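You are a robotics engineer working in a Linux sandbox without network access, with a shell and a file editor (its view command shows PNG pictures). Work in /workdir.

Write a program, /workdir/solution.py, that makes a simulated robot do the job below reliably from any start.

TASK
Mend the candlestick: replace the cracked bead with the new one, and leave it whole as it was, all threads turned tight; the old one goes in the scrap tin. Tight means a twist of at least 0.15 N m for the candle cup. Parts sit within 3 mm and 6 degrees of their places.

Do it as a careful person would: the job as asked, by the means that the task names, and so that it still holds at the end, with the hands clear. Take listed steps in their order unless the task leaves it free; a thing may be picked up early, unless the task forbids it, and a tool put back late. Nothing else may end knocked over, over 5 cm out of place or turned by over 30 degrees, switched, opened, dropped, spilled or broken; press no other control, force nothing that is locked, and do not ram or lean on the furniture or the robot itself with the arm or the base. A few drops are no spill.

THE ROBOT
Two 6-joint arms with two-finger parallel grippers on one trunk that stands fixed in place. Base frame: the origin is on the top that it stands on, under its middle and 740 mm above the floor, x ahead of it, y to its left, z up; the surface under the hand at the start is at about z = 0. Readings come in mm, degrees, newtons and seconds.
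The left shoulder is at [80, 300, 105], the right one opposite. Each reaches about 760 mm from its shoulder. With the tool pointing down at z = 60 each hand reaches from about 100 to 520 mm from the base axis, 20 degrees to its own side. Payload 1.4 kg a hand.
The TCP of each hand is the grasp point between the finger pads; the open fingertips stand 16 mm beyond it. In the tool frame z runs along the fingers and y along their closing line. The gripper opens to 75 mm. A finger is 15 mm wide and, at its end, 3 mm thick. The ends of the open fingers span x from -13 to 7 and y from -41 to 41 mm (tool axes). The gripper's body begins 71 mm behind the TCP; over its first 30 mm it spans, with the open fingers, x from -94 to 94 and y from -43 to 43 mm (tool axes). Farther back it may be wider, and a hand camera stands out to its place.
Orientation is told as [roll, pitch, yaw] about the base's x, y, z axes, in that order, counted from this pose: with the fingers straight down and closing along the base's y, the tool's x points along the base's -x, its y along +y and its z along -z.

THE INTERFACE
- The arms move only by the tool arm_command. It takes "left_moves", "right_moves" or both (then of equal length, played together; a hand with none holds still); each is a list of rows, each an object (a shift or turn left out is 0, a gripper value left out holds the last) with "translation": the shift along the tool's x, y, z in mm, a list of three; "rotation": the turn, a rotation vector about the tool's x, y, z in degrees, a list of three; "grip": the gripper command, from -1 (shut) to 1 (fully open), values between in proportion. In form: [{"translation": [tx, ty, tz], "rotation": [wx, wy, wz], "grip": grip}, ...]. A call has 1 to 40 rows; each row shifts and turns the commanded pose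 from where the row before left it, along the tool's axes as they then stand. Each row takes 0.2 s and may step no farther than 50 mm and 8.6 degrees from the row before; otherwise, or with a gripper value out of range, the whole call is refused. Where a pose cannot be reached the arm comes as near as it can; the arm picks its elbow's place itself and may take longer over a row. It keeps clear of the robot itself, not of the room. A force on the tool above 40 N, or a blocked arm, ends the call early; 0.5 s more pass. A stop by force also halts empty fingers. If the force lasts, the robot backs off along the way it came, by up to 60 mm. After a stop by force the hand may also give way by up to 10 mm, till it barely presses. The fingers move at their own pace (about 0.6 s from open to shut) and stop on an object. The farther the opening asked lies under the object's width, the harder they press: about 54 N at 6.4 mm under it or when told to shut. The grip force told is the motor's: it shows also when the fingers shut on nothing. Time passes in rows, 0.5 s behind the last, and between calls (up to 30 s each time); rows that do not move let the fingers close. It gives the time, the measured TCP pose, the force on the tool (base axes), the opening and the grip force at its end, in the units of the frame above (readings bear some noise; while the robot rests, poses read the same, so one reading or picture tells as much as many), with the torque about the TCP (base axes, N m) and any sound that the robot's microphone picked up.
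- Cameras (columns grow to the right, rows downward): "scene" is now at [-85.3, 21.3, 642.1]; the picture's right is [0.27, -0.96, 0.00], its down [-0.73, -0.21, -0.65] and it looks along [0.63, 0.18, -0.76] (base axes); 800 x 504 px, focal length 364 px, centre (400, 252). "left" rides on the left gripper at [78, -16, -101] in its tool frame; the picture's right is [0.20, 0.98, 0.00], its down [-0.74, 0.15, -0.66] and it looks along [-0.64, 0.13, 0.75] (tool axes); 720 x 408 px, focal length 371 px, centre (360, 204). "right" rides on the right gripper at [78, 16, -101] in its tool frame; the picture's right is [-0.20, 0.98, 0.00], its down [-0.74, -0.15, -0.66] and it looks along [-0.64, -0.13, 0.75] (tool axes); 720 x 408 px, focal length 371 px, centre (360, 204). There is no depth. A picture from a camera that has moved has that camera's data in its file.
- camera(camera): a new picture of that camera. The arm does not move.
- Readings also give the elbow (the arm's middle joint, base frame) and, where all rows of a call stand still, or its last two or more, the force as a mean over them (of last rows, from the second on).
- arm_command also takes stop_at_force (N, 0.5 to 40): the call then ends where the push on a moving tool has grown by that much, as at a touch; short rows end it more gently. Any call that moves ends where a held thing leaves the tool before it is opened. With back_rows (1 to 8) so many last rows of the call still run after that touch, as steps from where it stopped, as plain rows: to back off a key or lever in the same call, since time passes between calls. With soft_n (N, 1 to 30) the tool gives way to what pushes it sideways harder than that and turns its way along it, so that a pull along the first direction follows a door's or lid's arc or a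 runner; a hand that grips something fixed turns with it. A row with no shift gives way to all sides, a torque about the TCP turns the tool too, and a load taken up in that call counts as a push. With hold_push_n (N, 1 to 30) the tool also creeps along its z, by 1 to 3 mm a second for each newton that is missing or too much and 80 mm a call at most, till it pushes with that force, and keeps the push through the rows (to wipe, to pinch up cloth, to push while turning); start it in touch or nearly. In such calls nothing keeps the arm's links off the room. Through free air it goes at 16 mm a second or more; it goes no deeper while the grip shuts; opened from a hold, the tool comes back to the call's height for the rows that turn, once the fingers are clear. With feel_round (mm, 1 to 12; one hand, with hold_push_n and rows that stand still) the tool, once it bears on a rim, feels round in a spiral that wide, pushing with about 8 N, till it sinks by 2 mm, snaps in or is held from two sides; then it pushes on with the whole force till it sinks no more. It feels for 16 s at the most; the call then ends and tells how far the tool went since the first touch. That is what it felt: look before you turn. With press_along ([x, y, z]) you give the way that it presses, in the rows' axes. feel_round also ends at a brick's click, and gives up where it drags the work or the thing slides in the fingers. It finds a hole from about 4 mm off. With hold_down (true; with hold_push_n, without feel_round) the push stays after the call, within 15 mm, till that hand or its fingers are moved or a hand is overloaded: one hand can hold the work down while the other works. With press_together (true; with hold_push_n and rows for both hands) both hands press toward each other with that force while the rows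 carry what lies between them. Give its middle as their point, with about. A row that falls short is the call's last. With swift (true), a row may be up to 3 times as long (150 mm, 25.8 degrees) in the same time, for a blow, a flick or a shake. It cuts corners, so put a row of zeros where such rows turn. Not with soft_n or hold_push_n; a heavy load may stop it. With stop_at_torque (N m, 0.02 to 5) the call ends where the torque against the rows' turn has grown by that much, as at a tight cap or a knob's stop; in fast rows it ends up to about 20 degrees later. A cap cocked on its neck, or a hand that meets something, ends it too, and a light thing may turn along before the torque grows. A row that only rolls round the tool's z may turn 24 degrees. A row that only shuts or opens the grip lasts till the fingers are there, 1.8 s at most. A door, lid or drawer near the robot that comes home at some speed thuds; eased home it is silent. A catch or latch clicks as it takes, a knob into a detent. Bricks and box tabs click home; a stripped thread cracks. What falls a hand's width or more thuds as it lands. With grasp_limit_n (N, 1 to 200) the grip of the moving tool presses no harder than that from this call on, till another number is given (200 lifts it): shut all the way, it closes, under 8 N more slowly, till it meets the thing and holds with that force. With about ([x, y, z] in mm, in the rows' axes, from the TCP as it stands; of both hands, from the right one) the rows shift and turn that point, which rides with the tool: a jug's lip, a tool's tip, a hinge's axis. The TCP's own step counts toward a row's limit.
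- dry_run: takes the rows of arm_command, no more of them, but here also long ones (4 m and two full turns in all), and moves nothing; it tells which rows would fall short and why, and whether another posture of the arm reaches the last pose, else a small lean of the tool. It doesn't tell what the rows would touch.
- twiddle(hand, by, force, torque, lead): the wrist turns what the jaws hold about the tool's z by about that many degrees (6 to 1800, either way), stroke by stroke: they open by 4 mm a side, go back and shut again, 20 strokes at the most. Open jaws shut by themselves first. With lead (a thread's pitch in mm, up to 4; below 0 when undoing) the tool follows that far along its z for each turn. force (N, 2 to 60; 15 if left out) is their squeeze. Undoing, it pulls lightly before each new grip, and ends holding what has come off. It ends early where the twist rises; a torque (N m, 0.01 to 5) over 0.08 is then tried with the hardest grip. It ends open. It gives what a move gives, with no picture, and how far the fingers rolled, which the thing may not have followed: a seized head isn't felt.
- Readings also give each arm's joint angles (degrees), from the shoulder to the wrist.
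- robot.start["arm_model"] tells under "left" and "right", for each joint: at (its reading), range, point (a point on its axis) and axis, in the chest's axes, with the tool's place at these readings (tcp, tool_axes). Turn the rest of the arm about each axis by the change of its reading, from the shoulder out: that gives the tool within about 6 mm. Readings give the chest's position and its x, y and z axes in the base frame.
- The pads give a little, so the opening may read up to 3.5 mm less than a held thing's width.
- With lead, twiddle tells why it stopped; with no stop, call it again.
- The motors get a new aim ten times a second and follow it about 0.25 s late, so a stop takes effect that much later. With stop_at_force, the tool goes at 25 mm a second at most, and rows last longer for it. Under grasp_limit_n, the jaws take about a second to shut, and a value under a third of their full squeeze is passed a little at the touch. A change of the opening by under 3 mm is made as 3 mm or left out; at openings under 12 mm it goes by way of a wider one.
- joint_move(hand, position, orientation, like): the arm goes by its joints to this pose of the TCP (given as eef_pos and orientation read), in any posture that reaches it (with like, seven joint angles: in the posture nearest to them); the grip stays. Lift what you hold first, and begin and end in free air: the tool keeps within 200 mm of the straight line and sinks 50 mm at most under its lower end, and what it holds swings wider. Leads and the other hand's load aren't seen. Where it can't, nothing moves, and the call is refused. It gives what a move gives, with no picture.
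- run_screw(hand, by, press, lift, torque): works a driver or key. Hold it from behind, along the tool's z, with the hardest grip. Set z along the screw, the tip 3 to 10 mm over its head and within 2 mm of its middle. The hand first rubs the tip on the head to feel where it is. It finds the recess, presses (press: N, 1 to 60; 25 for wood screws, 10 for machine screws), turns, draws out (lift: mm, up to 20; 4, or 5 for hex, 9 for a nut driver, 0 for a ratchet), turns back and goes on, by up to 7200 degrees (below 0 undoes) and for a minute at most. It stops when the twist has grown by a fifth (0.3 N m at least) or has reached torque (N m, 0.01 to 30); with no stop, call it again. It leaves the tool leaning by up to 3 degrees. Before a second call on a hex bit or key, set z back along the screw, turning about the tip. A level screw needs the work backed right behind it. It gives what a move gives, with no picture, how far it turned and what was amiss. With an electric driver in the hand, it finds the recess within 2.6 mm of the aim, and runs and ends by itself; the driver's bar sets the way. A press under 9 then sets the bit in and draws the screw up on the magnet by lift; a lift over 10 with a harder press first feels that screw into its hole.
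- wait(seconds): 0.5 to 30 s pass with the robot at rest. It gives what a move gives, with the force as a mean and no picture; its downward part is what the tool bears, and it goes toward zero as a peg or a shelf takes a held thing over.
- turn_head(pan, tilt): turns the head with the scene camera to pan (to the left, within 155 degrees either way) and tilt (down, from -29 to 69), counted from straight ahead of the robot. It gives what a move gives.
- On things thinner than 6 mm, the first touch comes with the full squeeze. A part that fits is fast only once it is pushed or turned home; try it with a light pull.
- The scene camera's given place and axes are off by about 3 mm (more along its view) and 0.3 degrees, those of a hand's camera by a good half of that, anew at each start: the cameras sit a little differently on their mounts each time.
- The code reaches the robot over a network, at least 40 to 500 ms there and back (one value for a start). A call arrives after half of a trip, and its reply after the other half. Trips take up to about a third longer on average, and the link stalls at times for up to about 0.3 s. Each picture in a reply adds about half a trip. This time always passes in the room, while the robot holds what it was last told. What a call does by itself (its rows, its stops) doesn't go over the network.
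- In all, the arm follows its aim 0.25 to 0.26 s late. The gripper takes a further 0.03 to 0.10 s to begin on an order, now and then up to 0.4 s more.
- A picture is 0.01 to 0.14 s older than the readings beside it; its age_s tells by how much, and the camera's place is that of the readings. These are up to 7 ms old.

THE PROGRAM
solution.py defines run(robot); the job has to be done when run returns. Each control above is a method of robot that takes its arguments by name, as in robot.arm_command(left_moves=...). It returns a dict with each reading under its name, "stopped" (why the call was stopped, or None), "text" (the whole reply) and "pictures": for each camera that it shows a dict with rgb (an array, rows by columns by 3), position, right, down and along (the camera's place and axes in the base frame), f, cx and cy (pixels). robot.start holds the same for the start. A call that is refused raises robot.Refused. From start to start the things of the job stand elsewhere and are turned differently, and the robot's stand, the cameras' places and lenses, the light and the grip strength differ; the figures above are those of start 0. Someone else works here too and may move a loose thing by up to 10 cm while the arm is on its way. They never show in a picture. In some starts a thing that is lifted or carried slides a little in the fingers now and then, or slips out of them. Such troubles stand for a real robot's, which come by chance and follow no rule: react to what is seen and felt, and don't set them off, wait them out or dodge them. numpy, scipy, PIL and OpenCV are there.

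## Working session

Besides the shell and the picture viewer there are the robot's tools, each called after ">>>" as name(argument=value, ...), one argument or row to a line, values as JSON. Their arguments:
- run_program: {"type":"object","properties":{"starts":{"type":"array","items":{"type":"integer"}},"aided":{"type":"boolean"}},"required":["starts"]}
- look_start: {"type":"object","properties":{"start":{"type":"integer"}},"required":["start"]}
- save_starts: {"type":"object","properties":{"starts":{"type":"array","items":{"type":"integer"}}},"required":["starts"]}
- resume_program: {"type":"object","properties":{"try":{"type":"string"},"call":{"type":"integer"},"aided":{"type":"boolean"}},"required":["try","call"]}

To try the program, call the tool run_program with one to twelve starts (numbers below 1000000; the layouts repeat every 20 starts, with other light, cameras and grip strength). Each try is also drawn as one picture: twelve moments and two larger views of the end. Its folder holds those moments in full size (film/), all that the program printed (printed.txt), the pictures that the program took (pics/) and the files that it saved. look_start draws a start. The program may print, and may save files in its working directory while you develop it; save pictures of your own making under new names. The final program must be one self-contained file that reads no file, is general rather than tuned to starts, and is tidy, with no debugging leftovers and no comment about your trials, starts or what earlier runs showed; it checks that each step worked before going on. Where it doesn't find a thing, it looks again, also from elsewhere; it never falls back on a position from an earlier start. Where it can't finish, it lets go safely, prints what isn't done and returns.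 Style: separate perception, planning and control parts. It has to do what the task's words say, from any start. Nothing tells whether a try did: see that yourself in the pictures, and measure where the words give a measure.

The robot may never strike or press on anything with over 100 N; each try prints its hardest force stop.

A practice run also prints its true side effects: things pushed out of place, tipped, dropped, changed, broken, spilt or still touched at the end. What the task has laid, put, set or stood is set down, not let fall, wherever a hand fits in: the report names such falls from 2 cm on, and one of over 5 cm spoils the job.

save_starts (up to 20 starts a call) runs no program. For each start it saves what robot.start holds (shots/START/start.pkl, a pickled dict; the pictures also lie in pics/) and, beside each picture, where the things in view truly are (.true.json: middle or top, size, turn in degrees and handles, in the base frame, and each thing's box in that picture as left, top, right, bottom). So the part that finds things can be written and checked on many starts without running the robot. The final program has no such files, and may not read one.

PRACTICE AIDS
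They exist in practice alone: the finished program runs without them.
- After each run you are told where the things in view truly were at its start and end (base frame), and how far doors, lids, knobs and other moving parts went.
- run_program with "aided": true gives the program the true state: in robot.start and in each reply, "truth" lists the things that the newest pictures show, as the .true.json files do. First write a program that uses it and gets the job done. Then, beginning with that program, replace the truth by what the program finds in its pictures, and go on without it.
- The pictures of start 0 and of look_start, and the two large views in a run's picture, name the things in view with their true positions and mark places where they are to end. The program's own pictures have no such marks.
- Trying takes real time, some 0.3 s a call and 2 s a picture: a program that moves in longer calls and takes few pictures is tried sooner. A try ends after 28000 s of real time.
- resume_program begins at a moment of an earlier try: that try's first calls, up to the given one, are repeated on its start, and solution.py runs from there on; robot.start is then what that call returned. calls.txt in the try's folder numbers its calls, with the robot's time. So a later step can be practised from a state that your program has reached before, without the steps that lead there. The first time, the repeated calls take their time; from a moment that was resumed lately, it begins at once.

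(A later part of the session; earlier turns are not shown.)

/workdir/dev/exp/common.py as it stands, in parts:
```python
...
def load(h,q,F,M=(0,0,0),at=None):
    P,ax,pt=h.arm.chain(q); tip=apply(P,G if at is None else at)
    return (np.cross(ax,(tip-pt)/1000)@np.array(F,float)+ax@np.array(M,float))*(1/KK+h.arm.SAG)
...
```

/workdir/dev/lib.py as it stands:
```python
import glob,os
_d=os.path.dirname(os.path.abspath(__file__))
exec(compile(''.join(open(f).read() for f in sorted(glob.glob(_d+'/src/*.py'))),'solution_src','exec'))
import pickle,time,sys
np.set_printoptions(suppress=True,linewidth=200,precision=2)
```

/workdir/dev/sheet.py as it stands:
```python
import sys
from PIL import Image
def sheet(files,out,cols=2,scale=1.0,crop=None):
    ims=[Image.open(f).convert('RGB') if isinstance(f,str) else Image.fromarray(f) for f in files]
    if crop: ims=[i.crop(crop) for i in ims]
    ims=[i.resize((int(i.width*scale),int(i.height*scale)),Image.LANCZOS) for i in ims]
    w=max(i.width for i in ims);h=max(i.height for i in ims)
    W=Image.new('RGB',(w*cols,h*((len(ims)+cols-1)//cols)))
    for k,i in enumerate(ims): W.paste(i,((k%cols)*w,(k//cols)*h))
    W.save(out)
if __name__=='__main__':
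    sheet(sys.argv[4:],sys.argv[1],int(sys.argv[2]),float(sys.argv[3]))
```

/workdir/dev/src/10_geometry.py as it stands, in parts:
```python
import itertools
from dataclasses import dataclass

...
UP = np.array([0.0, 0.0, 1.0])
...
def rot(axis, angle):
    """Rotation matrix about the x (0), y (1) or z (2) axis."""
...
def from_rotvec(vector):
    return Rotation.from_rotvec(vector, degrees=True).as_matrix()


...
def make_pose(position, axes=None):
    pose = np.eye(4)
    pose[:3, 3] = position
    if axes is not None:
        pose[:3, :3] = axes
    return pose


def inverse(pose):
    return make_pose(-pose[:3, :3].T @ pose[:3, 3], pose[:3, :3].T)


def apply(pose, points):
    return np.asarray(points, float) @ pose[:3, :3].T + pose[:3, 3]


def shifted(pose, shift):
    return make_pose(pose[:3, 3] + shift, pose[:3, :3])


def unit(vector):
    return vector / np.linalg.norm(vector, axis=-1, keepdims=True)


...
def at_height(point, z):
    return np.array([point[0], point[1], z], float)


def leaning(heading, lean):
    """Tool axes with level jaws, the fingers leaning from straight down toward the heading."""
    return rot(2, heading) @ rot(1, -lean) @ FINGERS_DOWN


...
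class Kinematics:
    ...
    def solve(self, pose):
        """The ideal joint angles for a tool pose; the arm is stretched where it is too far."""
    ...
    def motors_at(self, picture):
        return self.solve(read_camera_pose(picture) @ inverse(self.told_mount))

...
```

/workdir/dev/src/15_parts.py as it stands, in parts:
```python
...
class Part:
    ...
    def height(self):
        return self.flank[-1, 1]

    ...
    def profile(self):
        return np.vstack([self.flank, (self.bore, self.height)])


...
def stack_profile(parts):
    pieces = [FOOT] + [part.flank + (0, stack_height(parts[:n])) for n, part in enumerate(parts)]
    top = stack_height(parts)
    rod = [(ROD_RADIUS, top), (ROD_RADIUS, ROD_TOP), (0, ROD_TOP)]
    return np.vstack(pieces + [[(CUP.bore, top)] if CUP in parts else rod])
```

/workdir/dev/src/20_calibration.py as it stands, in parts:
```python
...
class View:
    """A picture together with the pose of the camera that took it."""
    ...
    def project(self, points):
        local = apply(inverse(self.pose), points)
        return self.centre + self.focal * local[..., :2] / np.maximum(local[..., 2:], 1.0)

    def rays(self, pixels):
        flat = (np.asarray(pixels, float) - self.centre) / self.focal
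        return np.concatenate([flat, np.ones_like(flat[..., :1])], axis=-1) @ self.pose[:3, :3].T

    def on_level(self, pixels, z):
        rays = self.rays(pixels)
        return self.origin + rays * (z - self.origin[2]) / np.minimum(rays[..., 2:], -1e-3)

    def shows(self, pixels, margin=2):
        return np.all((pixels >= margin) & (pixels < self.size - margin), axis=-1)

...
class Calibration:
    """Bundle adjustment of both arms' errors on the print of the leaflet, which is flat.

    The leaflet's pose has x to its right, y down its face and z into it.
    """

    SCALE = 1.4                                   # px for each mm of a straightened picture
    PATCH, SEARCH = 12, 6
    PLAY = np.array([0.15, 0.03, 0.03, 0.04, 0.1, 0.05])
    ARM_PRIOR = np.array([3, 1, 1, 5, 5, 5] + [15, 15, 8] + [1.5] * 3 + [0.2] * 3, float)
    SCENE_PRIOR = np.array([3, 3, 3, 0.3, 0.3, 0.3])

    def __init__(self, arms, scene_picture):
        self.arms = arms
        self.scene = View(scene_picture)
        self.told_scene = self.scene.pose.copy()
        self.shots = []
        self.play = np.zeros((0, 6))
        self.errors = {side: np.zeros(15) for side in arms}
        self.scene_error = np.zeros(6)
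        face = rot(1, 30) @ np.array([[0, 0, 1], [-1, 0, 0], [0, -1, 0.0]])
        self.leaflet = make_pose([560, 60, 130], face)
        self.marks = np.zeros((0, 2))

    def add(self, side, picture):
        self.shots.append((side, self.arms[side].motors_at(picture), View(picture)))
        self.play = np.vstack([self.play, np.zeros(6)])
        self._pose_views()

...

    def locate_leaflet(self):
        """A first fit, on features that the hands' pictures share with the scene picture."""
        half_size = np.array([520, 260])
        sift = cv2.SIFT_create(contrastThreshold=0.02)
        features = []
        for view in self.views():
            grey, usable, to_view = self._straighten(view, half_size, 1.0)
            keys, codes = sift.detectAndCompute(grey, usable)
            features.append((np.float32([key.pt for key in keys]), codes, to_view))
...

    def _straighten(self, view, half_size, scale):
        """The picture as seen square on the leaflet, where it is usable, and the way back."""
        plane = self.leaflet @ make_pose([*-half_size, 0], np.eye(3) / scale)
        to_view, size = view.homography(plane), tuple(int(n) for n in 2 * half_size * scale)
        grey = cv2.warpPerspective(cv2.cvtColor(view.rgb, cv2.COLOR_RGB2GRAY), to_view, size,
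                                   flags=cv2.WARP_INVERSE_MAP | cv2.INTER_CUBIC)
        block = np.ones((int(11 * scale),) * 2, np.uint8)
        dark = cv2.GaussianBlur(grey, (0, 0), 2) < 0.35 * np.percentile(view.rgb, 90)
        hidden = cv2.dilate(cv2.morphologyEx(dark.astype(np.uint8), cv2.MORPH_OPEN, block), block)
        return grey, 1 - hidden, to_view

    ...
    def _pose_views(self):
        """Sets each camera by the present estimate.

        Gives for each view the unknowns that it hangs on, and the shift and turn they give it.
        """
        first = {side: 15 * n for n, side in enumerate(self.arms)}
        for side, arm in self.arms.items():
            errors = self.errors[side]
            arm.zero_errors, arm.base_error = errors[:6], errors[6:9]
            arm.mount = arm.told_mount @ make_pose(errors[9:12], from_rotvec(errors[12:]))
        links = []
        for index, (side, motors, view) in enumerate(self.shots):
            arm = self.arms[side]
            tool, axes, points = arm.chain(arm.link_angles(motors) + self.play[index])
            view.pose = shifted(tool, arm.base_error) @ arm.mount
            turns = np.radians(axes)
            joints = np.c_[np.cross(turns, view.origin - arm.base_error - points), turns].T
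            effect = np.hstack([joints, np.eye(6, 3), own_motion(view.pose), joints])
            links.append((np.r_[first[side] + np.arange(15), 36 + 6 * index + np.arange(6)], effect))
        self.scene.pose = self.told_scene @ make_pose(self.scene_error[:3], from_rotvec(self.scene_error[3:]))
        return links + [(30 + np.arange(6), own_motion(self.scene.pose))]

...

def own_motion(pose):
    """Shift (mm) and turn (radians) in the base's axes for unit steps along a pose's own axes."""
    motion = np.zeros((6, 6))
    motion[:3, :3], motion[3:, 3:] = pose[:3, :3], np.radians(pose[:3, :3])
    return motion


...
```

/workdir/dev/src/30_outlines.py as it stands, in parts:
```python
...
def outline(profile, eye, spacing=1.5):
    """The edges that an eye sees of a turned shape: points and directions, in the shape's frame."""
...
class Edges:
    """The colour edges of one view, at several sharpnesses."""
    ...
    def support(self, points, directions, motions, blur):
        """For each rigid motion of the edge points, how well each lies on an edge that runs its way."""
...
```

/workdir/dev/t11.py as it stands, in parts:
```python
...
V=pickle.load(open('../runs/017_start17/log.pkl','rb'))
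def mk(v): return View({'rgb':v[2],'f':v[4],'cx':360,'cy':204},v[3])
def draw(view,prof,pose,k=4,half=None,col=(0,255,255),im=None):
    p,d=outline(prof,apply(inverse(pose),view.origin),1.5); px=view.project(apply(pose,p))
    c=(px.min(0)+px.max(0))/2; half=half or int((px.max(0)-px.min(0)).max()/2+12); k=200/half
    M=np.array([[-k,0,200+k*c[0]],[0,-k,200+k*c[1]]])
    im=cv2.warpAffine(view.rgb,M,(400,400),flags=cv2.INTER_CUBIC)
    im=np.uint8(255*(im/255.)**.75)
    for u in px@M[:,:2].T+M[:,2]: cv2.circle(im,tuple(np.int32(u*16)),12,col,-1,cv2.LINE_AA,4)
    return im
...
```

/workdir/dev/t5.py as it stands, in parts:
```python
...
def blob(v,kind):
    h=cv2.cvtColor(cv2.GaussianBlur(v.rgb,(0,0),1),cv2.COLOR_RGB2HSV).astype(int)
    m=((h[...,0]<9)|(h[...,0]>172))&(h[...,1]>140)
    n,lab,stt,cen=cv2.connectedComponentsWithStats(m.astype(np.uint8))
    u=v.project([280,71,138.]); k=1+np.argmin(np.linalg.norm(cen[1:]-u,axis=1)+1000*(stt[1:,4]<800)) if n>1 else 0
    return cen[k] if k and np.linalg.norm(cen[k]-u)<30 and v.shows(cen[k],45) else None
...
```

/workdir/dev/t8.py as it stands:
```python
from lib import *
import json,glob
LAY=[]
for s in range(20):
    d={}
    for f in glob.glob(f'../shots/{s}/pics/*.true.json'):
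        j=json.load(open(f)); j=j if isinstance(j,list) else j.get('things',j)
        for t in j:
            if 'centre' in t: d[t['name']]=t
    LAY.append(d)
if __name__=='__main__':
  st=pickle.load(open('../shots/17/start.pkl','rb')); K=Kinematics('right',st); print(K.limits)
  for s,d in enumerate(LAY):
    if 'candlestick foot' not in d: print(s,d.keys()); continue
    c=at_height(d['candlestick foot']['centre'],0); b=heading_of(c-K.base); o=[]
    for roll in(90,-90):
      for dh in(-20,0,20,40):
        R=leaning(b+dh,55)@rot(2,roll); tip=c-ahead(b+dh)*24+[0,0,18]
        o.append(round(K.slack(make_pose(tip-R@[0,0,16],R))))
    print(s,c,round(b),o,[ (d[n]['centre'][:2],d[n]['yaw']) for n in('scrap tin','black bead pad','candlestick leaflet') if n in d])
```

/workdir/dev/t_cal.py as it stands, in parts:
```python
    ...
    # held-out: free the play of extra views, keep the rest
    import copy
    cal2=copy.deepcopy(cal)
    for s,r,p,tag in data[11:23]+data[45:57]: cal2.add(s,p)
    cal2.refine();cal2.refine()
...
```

View /tmp/a.png

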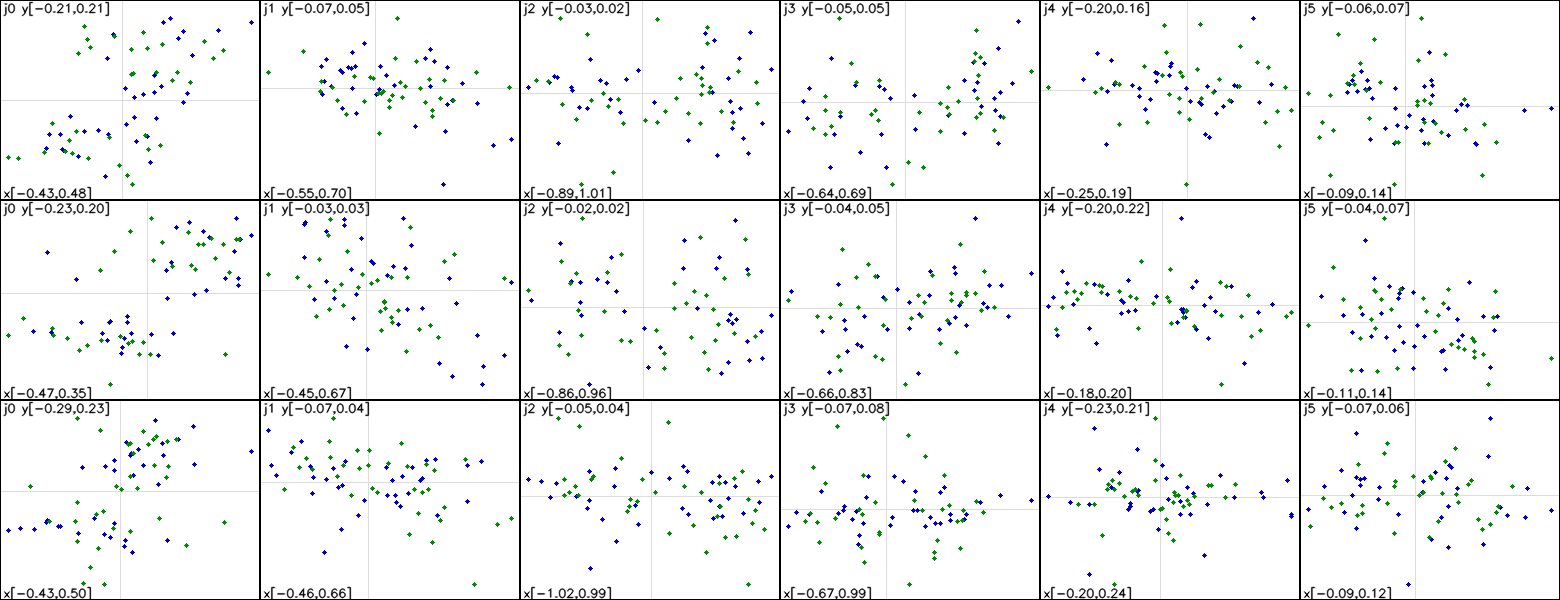

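```bash
cd /workdir/dev; python - <<'E'
s=open('src/20_calibration.py').read()
s=s.replace('''    def add(self, side, picture):
        self.shots.append((side, self.arms[side].motors_at(picture), View(picture)))
''','''    def add(self, side, motors, picture):
        self.shots.append((side, motors, View(picture)))
''')
s=s.replace("PLAY = np.array([0.15, 0.03","PLAY = np.array([0.06, 0.03")
s=s.replace("+ [15, 15, 8] + [1.5] * 3 + [0.2] * 3","+ [15, 15, 8] + [0.5] * 3 + [0.2] * 3")
s=s.replace("    SCENE_PRIOR = np.array([3, 3, 3, 0.3, 0.3, 0.3])\n","    SCENE_PRIOR = np.array([3, 3, 3, 0.3, 0.3, 0.3])\n    OPEN_FINGERTIPS = np.array([[5.5, -39, 14.7], [5.5, 39, 14.7]])\n")
s=s.replace("        self.errors = {side: np.zeros(15) for side in arms}\n","        self.mounts = {side: arm.told_mount for side, arm in arms.items()}\n        self.errors = {side: np.zeros(15) for side in arms}\n")
s=s.replace("arm.mount = arm.told_mount @ make_pose(","arm.mount = self.mounts[side] @ make_pose(")
s=s.replace('''    def locate_leaflet(self):''','''    def locate_cameras(self):
        """Places each hand's camera by the fingertips, which stand still in all its pictures."""
        for side, arm in self.arms.items():
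            views = [view for shot_side, _, view in self.shots if shot_side == side]
            red = cv2.GaussianBlur(np.median([view.rgb[..., 0] for view in views], axis=0), (0, 0), 0.7)
            view = copy.copy(views[0])
            view.pose = arm.told_mount
            tips = [dark_tip(red, pixel) for pixel in view.project(self.OPEN_FINGERTIPS)]
            place = crossing(self.OPEN_FINGERTIPS, view.rays(tips))
            if np.linalg.norm(place - view.origin) < 8:
                self.mounts[side] = make_pose(place, view.pose[:3, :3])
        self._pose_views()

    def locate_leaflet(self):''')
s=s.replace('''    def _straighten(''','''    def lower_world(self, height):
        """Shifts all that was calibrated, so that a level at this height comes to z = 0."""
        for errors in self.errors.values():
            errors[8] -= height
        self.scene_error[:3] -= height * self.told_scene[2, :3]
        self.leaflet = shifted(self.leaflet, -height * UP)
        self._pose_views()

    def _straighten(''')
s=s.replace('''def own_motion(pose):''','''def dark_tip(grey, near):
    """The topmost point of the dark wedge at this pixel."""
    x, y = near.round().astype(int) - 25
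    window = cv2.resize(grey[y:y + 50, x:x + 50], None, fx=8, fy=8, interpolation=cv2.INTER_CUBIC)
    labels, _ = ndimage.label(window <= np.percentile(window, [3, 70]).mean())
    rows, columns = np.nonzero(labels == np.bincount(labels[labels > 0]).argmax())
    return (np.array([columns[rows < rows.min() + 24].mean(), rows.min()]) + 0.5) / 8 - 0.5 + (x, y)


def own_motion(pose):''')
open('src/20_calibration.py','w').write(s)
s=open('src/10_geometry.py').read()
s=s.replace("import itertools\n","import copy\nimport itertools\n")
s=s.replace('''def leaning(''','''def apart(first, second):
    """Level distance between two points."""
    return np.hypot(first[0] - second[0], first[1] - second[1])


def crossing(points, directions):
    """The point nearest to all the lines that run through these points in these directions."""
    across = np.eye(3) - unit(directions)[:, :, None] * unit(directions)[:, None]
    return np.linalg.solve(across.sum(axis=0), np.einsum("nij,nj->i", across, points))


def leaning(''')
open('src/10_geometry.py','w').write(s)
E
cat >> src/30_outlines.py <<'E'


def outline_support(profile, pose, edges, motions, blur_mm):
    """Mean support of a shape's outline in the views, for each motion along the shape's own axes."""
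    total, count = np.zeros(len(motions)), 0
    for view_edges in edges:
        eye = apply(inverse(pose), view_edges.view.origin)
        points, directions = outline(profile, eye, max(1.2, blur_mm))
        pixels = blur_mm * view_edges.view.focal / np.linalg.norm(eye)
        blur = 0.8 * 1.6 ** np.clip(round(np.log(pixels / 0.8) / np.log(1.6)), 0, 4)
        total += view_edges.support(apply(pose, points), directions @ pose[:3, :3].T,
                                    pose @ motions @ inverse(pose), blur).sum(axis=1)
        count += len(points)
    return total / count


def fit_outline(profile, pose, edges, reach, tilt=0.0, finest=0.2):
    """The pose of a shape that fits the views best, and how well (0 to 1).

    It is sought within reach (mm along the pose's x, y, z) and tilt (degrees about its y).
    """
    spans = np.array([*reach, tilt / 4], float)
    step, best = np.clip(spans.max() / 6, 0.5, 3.0), np.zeros(4)
    ranges = [np.arange(-(span // step), span // step + 1) * step for span in spans]
    middle = np.array([0, 0, profile[-1, 1] / 2])
    while True:
        offsets = np.array(list(itertools.product(*ranges)))
        motions = np.tile(np.eye(4), (len(offsets), 1, 1))
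        motions[:, :3, :3] = from_rotvec(offsets[:, 3:] * [0, 4, 0])
        motions[:, :3, 3] = offsets[:, :3] + middle - motions[:, :3, :3] @ middle
        scores = outline_support(profile, pose, edges, motions, 0.7 * step)
        pose, best = pose @ motions[scores.argmax()], best + offsets[scores.argmax()]
        if step <= finest:
            return pose, scores.max()
        step /= 2
        ranges = [[k * step for k in range(-3, 4) if abs(at + k * step) <= span] for at, span in zip(best, spans)]
E
cat > t13.py <<'E'
from t11 import *
S=[OLD_BEAD]+ABOVE_BEAD
ims=[]
for n,i in((6,4),(5,11),(4,18),(3,25),(2,32),(1,39)):
    t=[t for t in V[i][6]+V[i+1][6] if t['name']=='candlestick foot'][0]
    E=[Edges(mk(V[j])) for j in(i,i+1)]; t0=time.time(); prof=stack_profile(S[:n])
    P,s=fit_outline(prof,make_pose(at_height(t['centre'],0)+[4,-5,3]),E,(12,12,8)); print(n,t['centre'],P[:3,3],s,time.time()-t0,[outline_support(stack_profile(S[:k]),P,E,np.eye(4)[None],.3)[0].round(2) for k in range(7)])
    ims+=[draw(e.view,prof,P) for e in E]
sheet(ims,'/tmp/a.png',4)
E
python t13.py
```

```text
6 [281.0, 72.0, 85.0] [280.25  71.62   0.38] 0.24087361894519718 1.3660097122192383 [np.float64(-0.06), np.float64(-0.03), np.float64(0.0), np.float64(0.09), np.float64(0.13), np.float64(0.18), np.float64(0.24)]
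5 [281.0, 73.0, 85.0] [280.    71.75   0.62] 0.23621205815669172 1.1547880172729492 [np.float64(-0.04), np.float64(0.0), np.float64(0.06), np.float64(0.15), np.float64(0.19), np.float64(0.24), np.float64(0.17)]
4 [281.0, 73.0, 85.0] [280.62  72.38   0.38] 0.22838390721168744 1.2506530284881592 [np.float64(-0.0), np.float64(0.06), np.float64(0.11), np.float64(0.19), np.float64(0.23), np.float64(0.19), np.float64(0.14)]
3 [281.0, 74.0, 85.0] [280.75  72.5    0.5 ] 0.278832836755946 0.9907863140106201 [np.float64(0.1), np.float64(0.16), np.float64(0.2), np.float64(0.28), np.float64(0.22), np.float64(0.19), np.float64(0.14)]
2 [281.0, 75.0, 85.0] [280.5   73.38   0.62] 0.2963386774285883 1.1676545143127441 [np.float64(0.21), np.float64(0.27), np.float64(0.3), np.float64(0.21), np.float64(0.17), np.float64(0.13), np.float64(0.1)]
1 [282.0, 76.0, 85.0] [281.    74.12   1.5 ] 0.3338696652250969 0.9418282508850098 [np.float64(0.3), np.float64(0.33), np.float64(0.28), np.float64(0.18), np.float64(0.14), np.float64(0.11), np.float64(0.08)]
```

View /tmp/a.png

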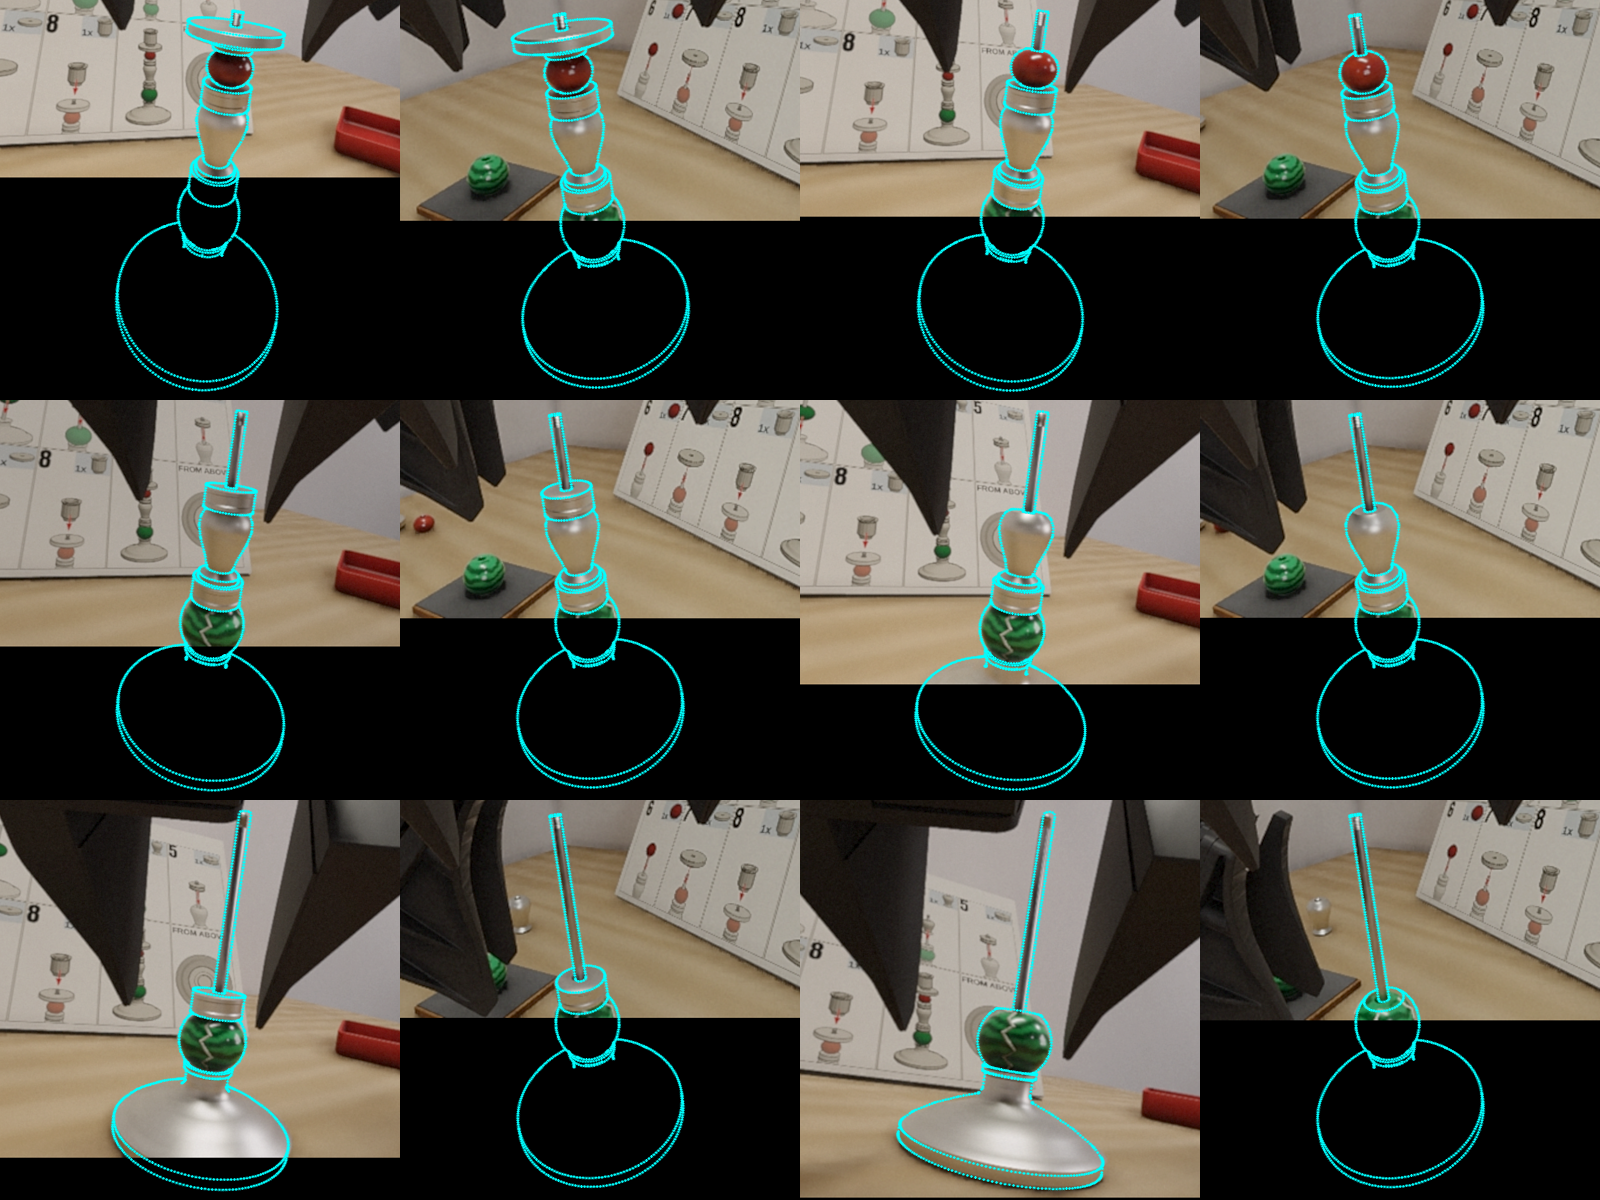

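```bash
cd /workdir/dev; cat > src/40_things.py <<'E'
# ======================================================================================
# Perception, part 3: finding things on the table.
# ======================================================================================

LEAFLET_HALF_SIZE = np.array([235.0, 170.0])
WORK_AREA = [np.array([x, y, 0.0]) for x in range(110, 480, 90) for y in range(-160, 320, 90)]


def covered_by(view, spheres):
    """Mask of the pixels that these spheres (rows of x, y, z, radius) cover."""
    mask = np.zeros(view.rgb.shape[:2], np.uint8)
    depths = apply(inverse(view.pose), spheres[:, :3])[:, 2]
    for pixel, depth, radius in zip(view.project(spheres[:, :3]), depths, spheres[:, 3]):
        if depth > radius + 45:
            cv2.circle(mask, tuple(int(n) for n in pixel), int(1.2 * view.focal * radius / depth), 1, -1)
    return mask > 0


def search_outline(profile, edges, places, reach):
    """The best fit of an upright shape within reach (mm) of any of these places."""
    fits = [fit_outline(profile, make_pose(place), edges, (reach, reach, 0), finest=1.5) for place in places]
    return max(fits, key=lambda fit: fit[1])


def coloured_blobs(view, colour, height, leaflet):
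    """Places and areas (square mm) of the red or green patches, taken to lie at this height."""
    red, green, blue = np.moveaxis(cv2.GaussianBlur(view.rgb, (0, 0), 1).astype(np.float32), 2, 0)
    mask = red > 2.2 * green + 8 if colour == "red" else green > 1.15 * np.maximum(red, blue) + 6
    mask = cv2.morphologyEx(mask.astype(np.uint8), cv2.MORPH_CLOSE, np.ones((5, 5), np.uint8))
    blobs = []
    for contour in cv2.findContours(mask, cv2.RETR_EXTERNAL, cv2.CHAIN_APPROX_SIMPLE)[0]:
        pixels = cv2.convexHull(contour)[:, 0]
        moments = cv2.moments(np.float32(view.on_level(pixels, height)[:, :2]))
        if moments["m00"] > 100 and view.shows(pixels).all():
            place = np.array([moments["m10"], moments["m01"], 0]) / moments["m00"] + height * UP
            if np.linalg.norm(place) < 800 and not behind_leaflet(view.origin, place, leaflet):
                blobs.append((at_height(place, 0), moments["m00"]))
    return sorted(blobs, key=lambda blob: -blob[1])


def behind_leaflet(eye, point, leaflet):
    first, last = apply(inverse(leaflet), [eye, point])
    if not first[2] < 0 < last[2]:
        return False
    return np.all(np.abs(first + (last - first) * first[2] / (first[2] - last[2]))[:2] < LEAFLET_HALF_SIZE)


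def find_tin(view, leaflet):
    return next((place for place, area in coloured_blobs(view, "red", 15, leaflet) if 7500 < area < 16000), None)


def find_green_beads(view, leaflet, height=20):
    return [place for place, area in coloured_blobs(view, "green", height, leaflet) if 350 < area < 4000]


class Tabletop:
    """Where the bare wood of the table has been seen."""

    CELL, CORNER, CELLS = 5.0, np.array([-100.0, -700.0]), (160, 280)

    def __init__(self):
        self.bare = np.zeros(self.CELLS, bool)
        self.points = np.dstack([*(np.indices(self.CELLS) * self.CELL + self.CORNER[:, None, None]),
                                 np.zeros(self.CELLS)])

    def add(self, view):
        pixels = np.float32(view.project(self.points))
        colour = np.log(cv2.remap(cv2.GaussianBlur(view.rgb, (0, 0), 1.5), pixels, None, cv2.INTER_LINEAR) + 4.0)
        warmth, greenness = colour[..., 0] - colour[..., 2], colour[..., 1] - colour[..., ::2].mean(axis=2)
        middle = view.shows(pixels) & (np.linalg.norm(self.points - (200, 0, 0), axis=2) < 200)
        usual = np.median(warmth[middle])
        self.bare |= (view.shows(pixels) & (np.abs(warmth - usual - 0.1) < 0.32)
                      & (np.abs(greenness - np.median(greenness[middle])) < 0.1))

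    def is_bare(self, place, radius):
        return self.bare[np.linalg.norm(self.points[..., :2] - place[:2], axis=2) < radius].mean() > 0.97
E
cat > t14.py <<'E'
from t8 import *
from sheet import sheet
ims=[]
for s,d in enumerate(LAY):
    st=pickle.load(open(f'../shots/{s}/start.pkl','rb')); v=View(st['pictures']['scene']); t=d['candlestick leaflet']
    lf=make_pose(t['centre'],rot(2,t['yaw']+90)@rot(1,30)@np.array([[0,0,1],[-1,0,0],[0,-1,0.]]))
    t0=time.time(); P,sc=search_outline(stack_profile([OLD_BEAD,*ABOVE_BEAD,CUP]),[Edges(v)],WORK_AREA,45)
    tin=find_tin(v,lf)
    print(s,(P[:3,3]-d['candlestick foot']['centre'])[:2],round(sc,2),round(time.time()-t0,1),'tin',None if tin is None else (tin-d['scrap tin']['centre'])[:2],[round(a) for p,a in coloured_blobs(v,'red',15,lf)],'bead',[((p-d['black bead pad']['centre'])[:2].round(),round(a)) for p,a in coloured_blobs(v,'green',20,lf)])
    T=Tabletop(); T.add(v); ims.append(np.uint8(T.bare[::-1,::-1,None]*[255,255,255]))
sheet(ims,'/tmp/a.png',5)
E
python t14.py
```

```text
0 [-0.5  3.5] 0.55 3.0 tin [-0.99  2.08] [10999] bead [(array([1., 6.]), 1469), (array([  -8., -195.]), 410)]
1 [ 1.  -1.5] 0.6 3.0 tin [ 3.56 -2.89] [10902] bead [(array([ 3., -2.]), 1404), (array([ -41., -266.]), 371)]
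2 [2.5 0. ] 0.52 2.9 tin [ 5.34 -2.55] [11168] bead [(array([4., 1.]), 1491), (array([ -53., -187.]), 409)]
3 [1. 0.] 0.59 3.8 tin [1.92 1.37] [10547] bead [(array([ -66., -258.]), 594), (array([  9., -12.]), 100)]
4 [-4.  -2.5] 0.55 3.6 tin [-2.4  -3.18] [10813] bead [(array([-1., -5.]), 1446), (array([ -50., -164.]), 243)]
5 [-0.5 -5.5] 0.54 4.3 tin [-0.2  -6.47] [10641] bead [(array([ 2., -5.]), 1311), (array([  14., -113.]), 720)]
6 [-8.5 -7. ] 0.54 3.0 tin [-7.15 -7.45] [10899] bead [(array([-6., -7.]), 1434), (array([  16., -150.]), 465)]
7 [ 0.5 -3. ] 0.54 2.8 tin [ 2.63 -3.08] [10729] bead [(array([ 1., -3.]), 1445), (array([  -3., -181.]), 327)]
8 [-1.5  0.5] 0.56 2.5 tin [-0.18 -1.84] [10794] bead [(array([10., 12.]), 429), (array([-120.,  -75.]), 352)]
9 [ 2. -2.] 0.57 2.3 tin [ 1.87 -4.73] [11233] bead [(array([-118.,  -45.]), 420), (array([21., -0.]), 214)]
10 [ 0. -6.] 0.57 2.6 tin [ 3.36 -8.01] [11071] bead [(array([ 3., -7.]), 1298), (array([ -52., -272.]), 425)]
11 [-5.   2.5] 0.55 2.6 tin [-5.86  1.67] [10733] bead [(array([-4.,  6.]), 1399), (array([ -70., -232.]), 474)]
12 [-3.5  3. ] 0.51 2.7 tin [-1.85  3.42] [10604] bead [(array([-2.,  1.]), 1189), (array([  37., -271.]), 547)]
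13 [3.5 6. ] 0.55 2.8 tin [1.48 3.64] [10676] bead [(array([4., 9.]), 1393), (array([  86., -103.]), 646)]
14 [ 0.5 -3. ] 0.54 2.9 tin [ 2.39 -3.18] [10635] bead [(array([ 2., -3.]), 1431), (array([  47., -121.]), 287)]
15 [1.5 0.5] 0.57 3.6 tin [5.36 1.02] [11211] bead [(array([3., 2.]), 1390), (array([-111., -230.]), 497)]
16 [-2.5  5.5] 0.53 3.2 tin [1.33 2.84] [10750] bead [(array([-4.,  5.]), 1370), (array([  92., -172.]), 427)]
17 [-0.5 -3. ] 0.56 3.5 tin [ 2.31 -3.86] [11134] bead [(array([ 1., -3.]), 1512), (array([ -13., -160.]), 417)]
18 [-4.   3.5] 0.54 2.5 tin [-2.44  1.15] [10938] bead [(array([-3.,  2.]), 1352), (array([ 104., -190.]), 471)]
19 [1. 0.] 0.47 2.7 tin [ 2.58 -0.68] [10241] bead [(array([3., 1.]), 1460), (array([ 103., -262.]), 432)]
```

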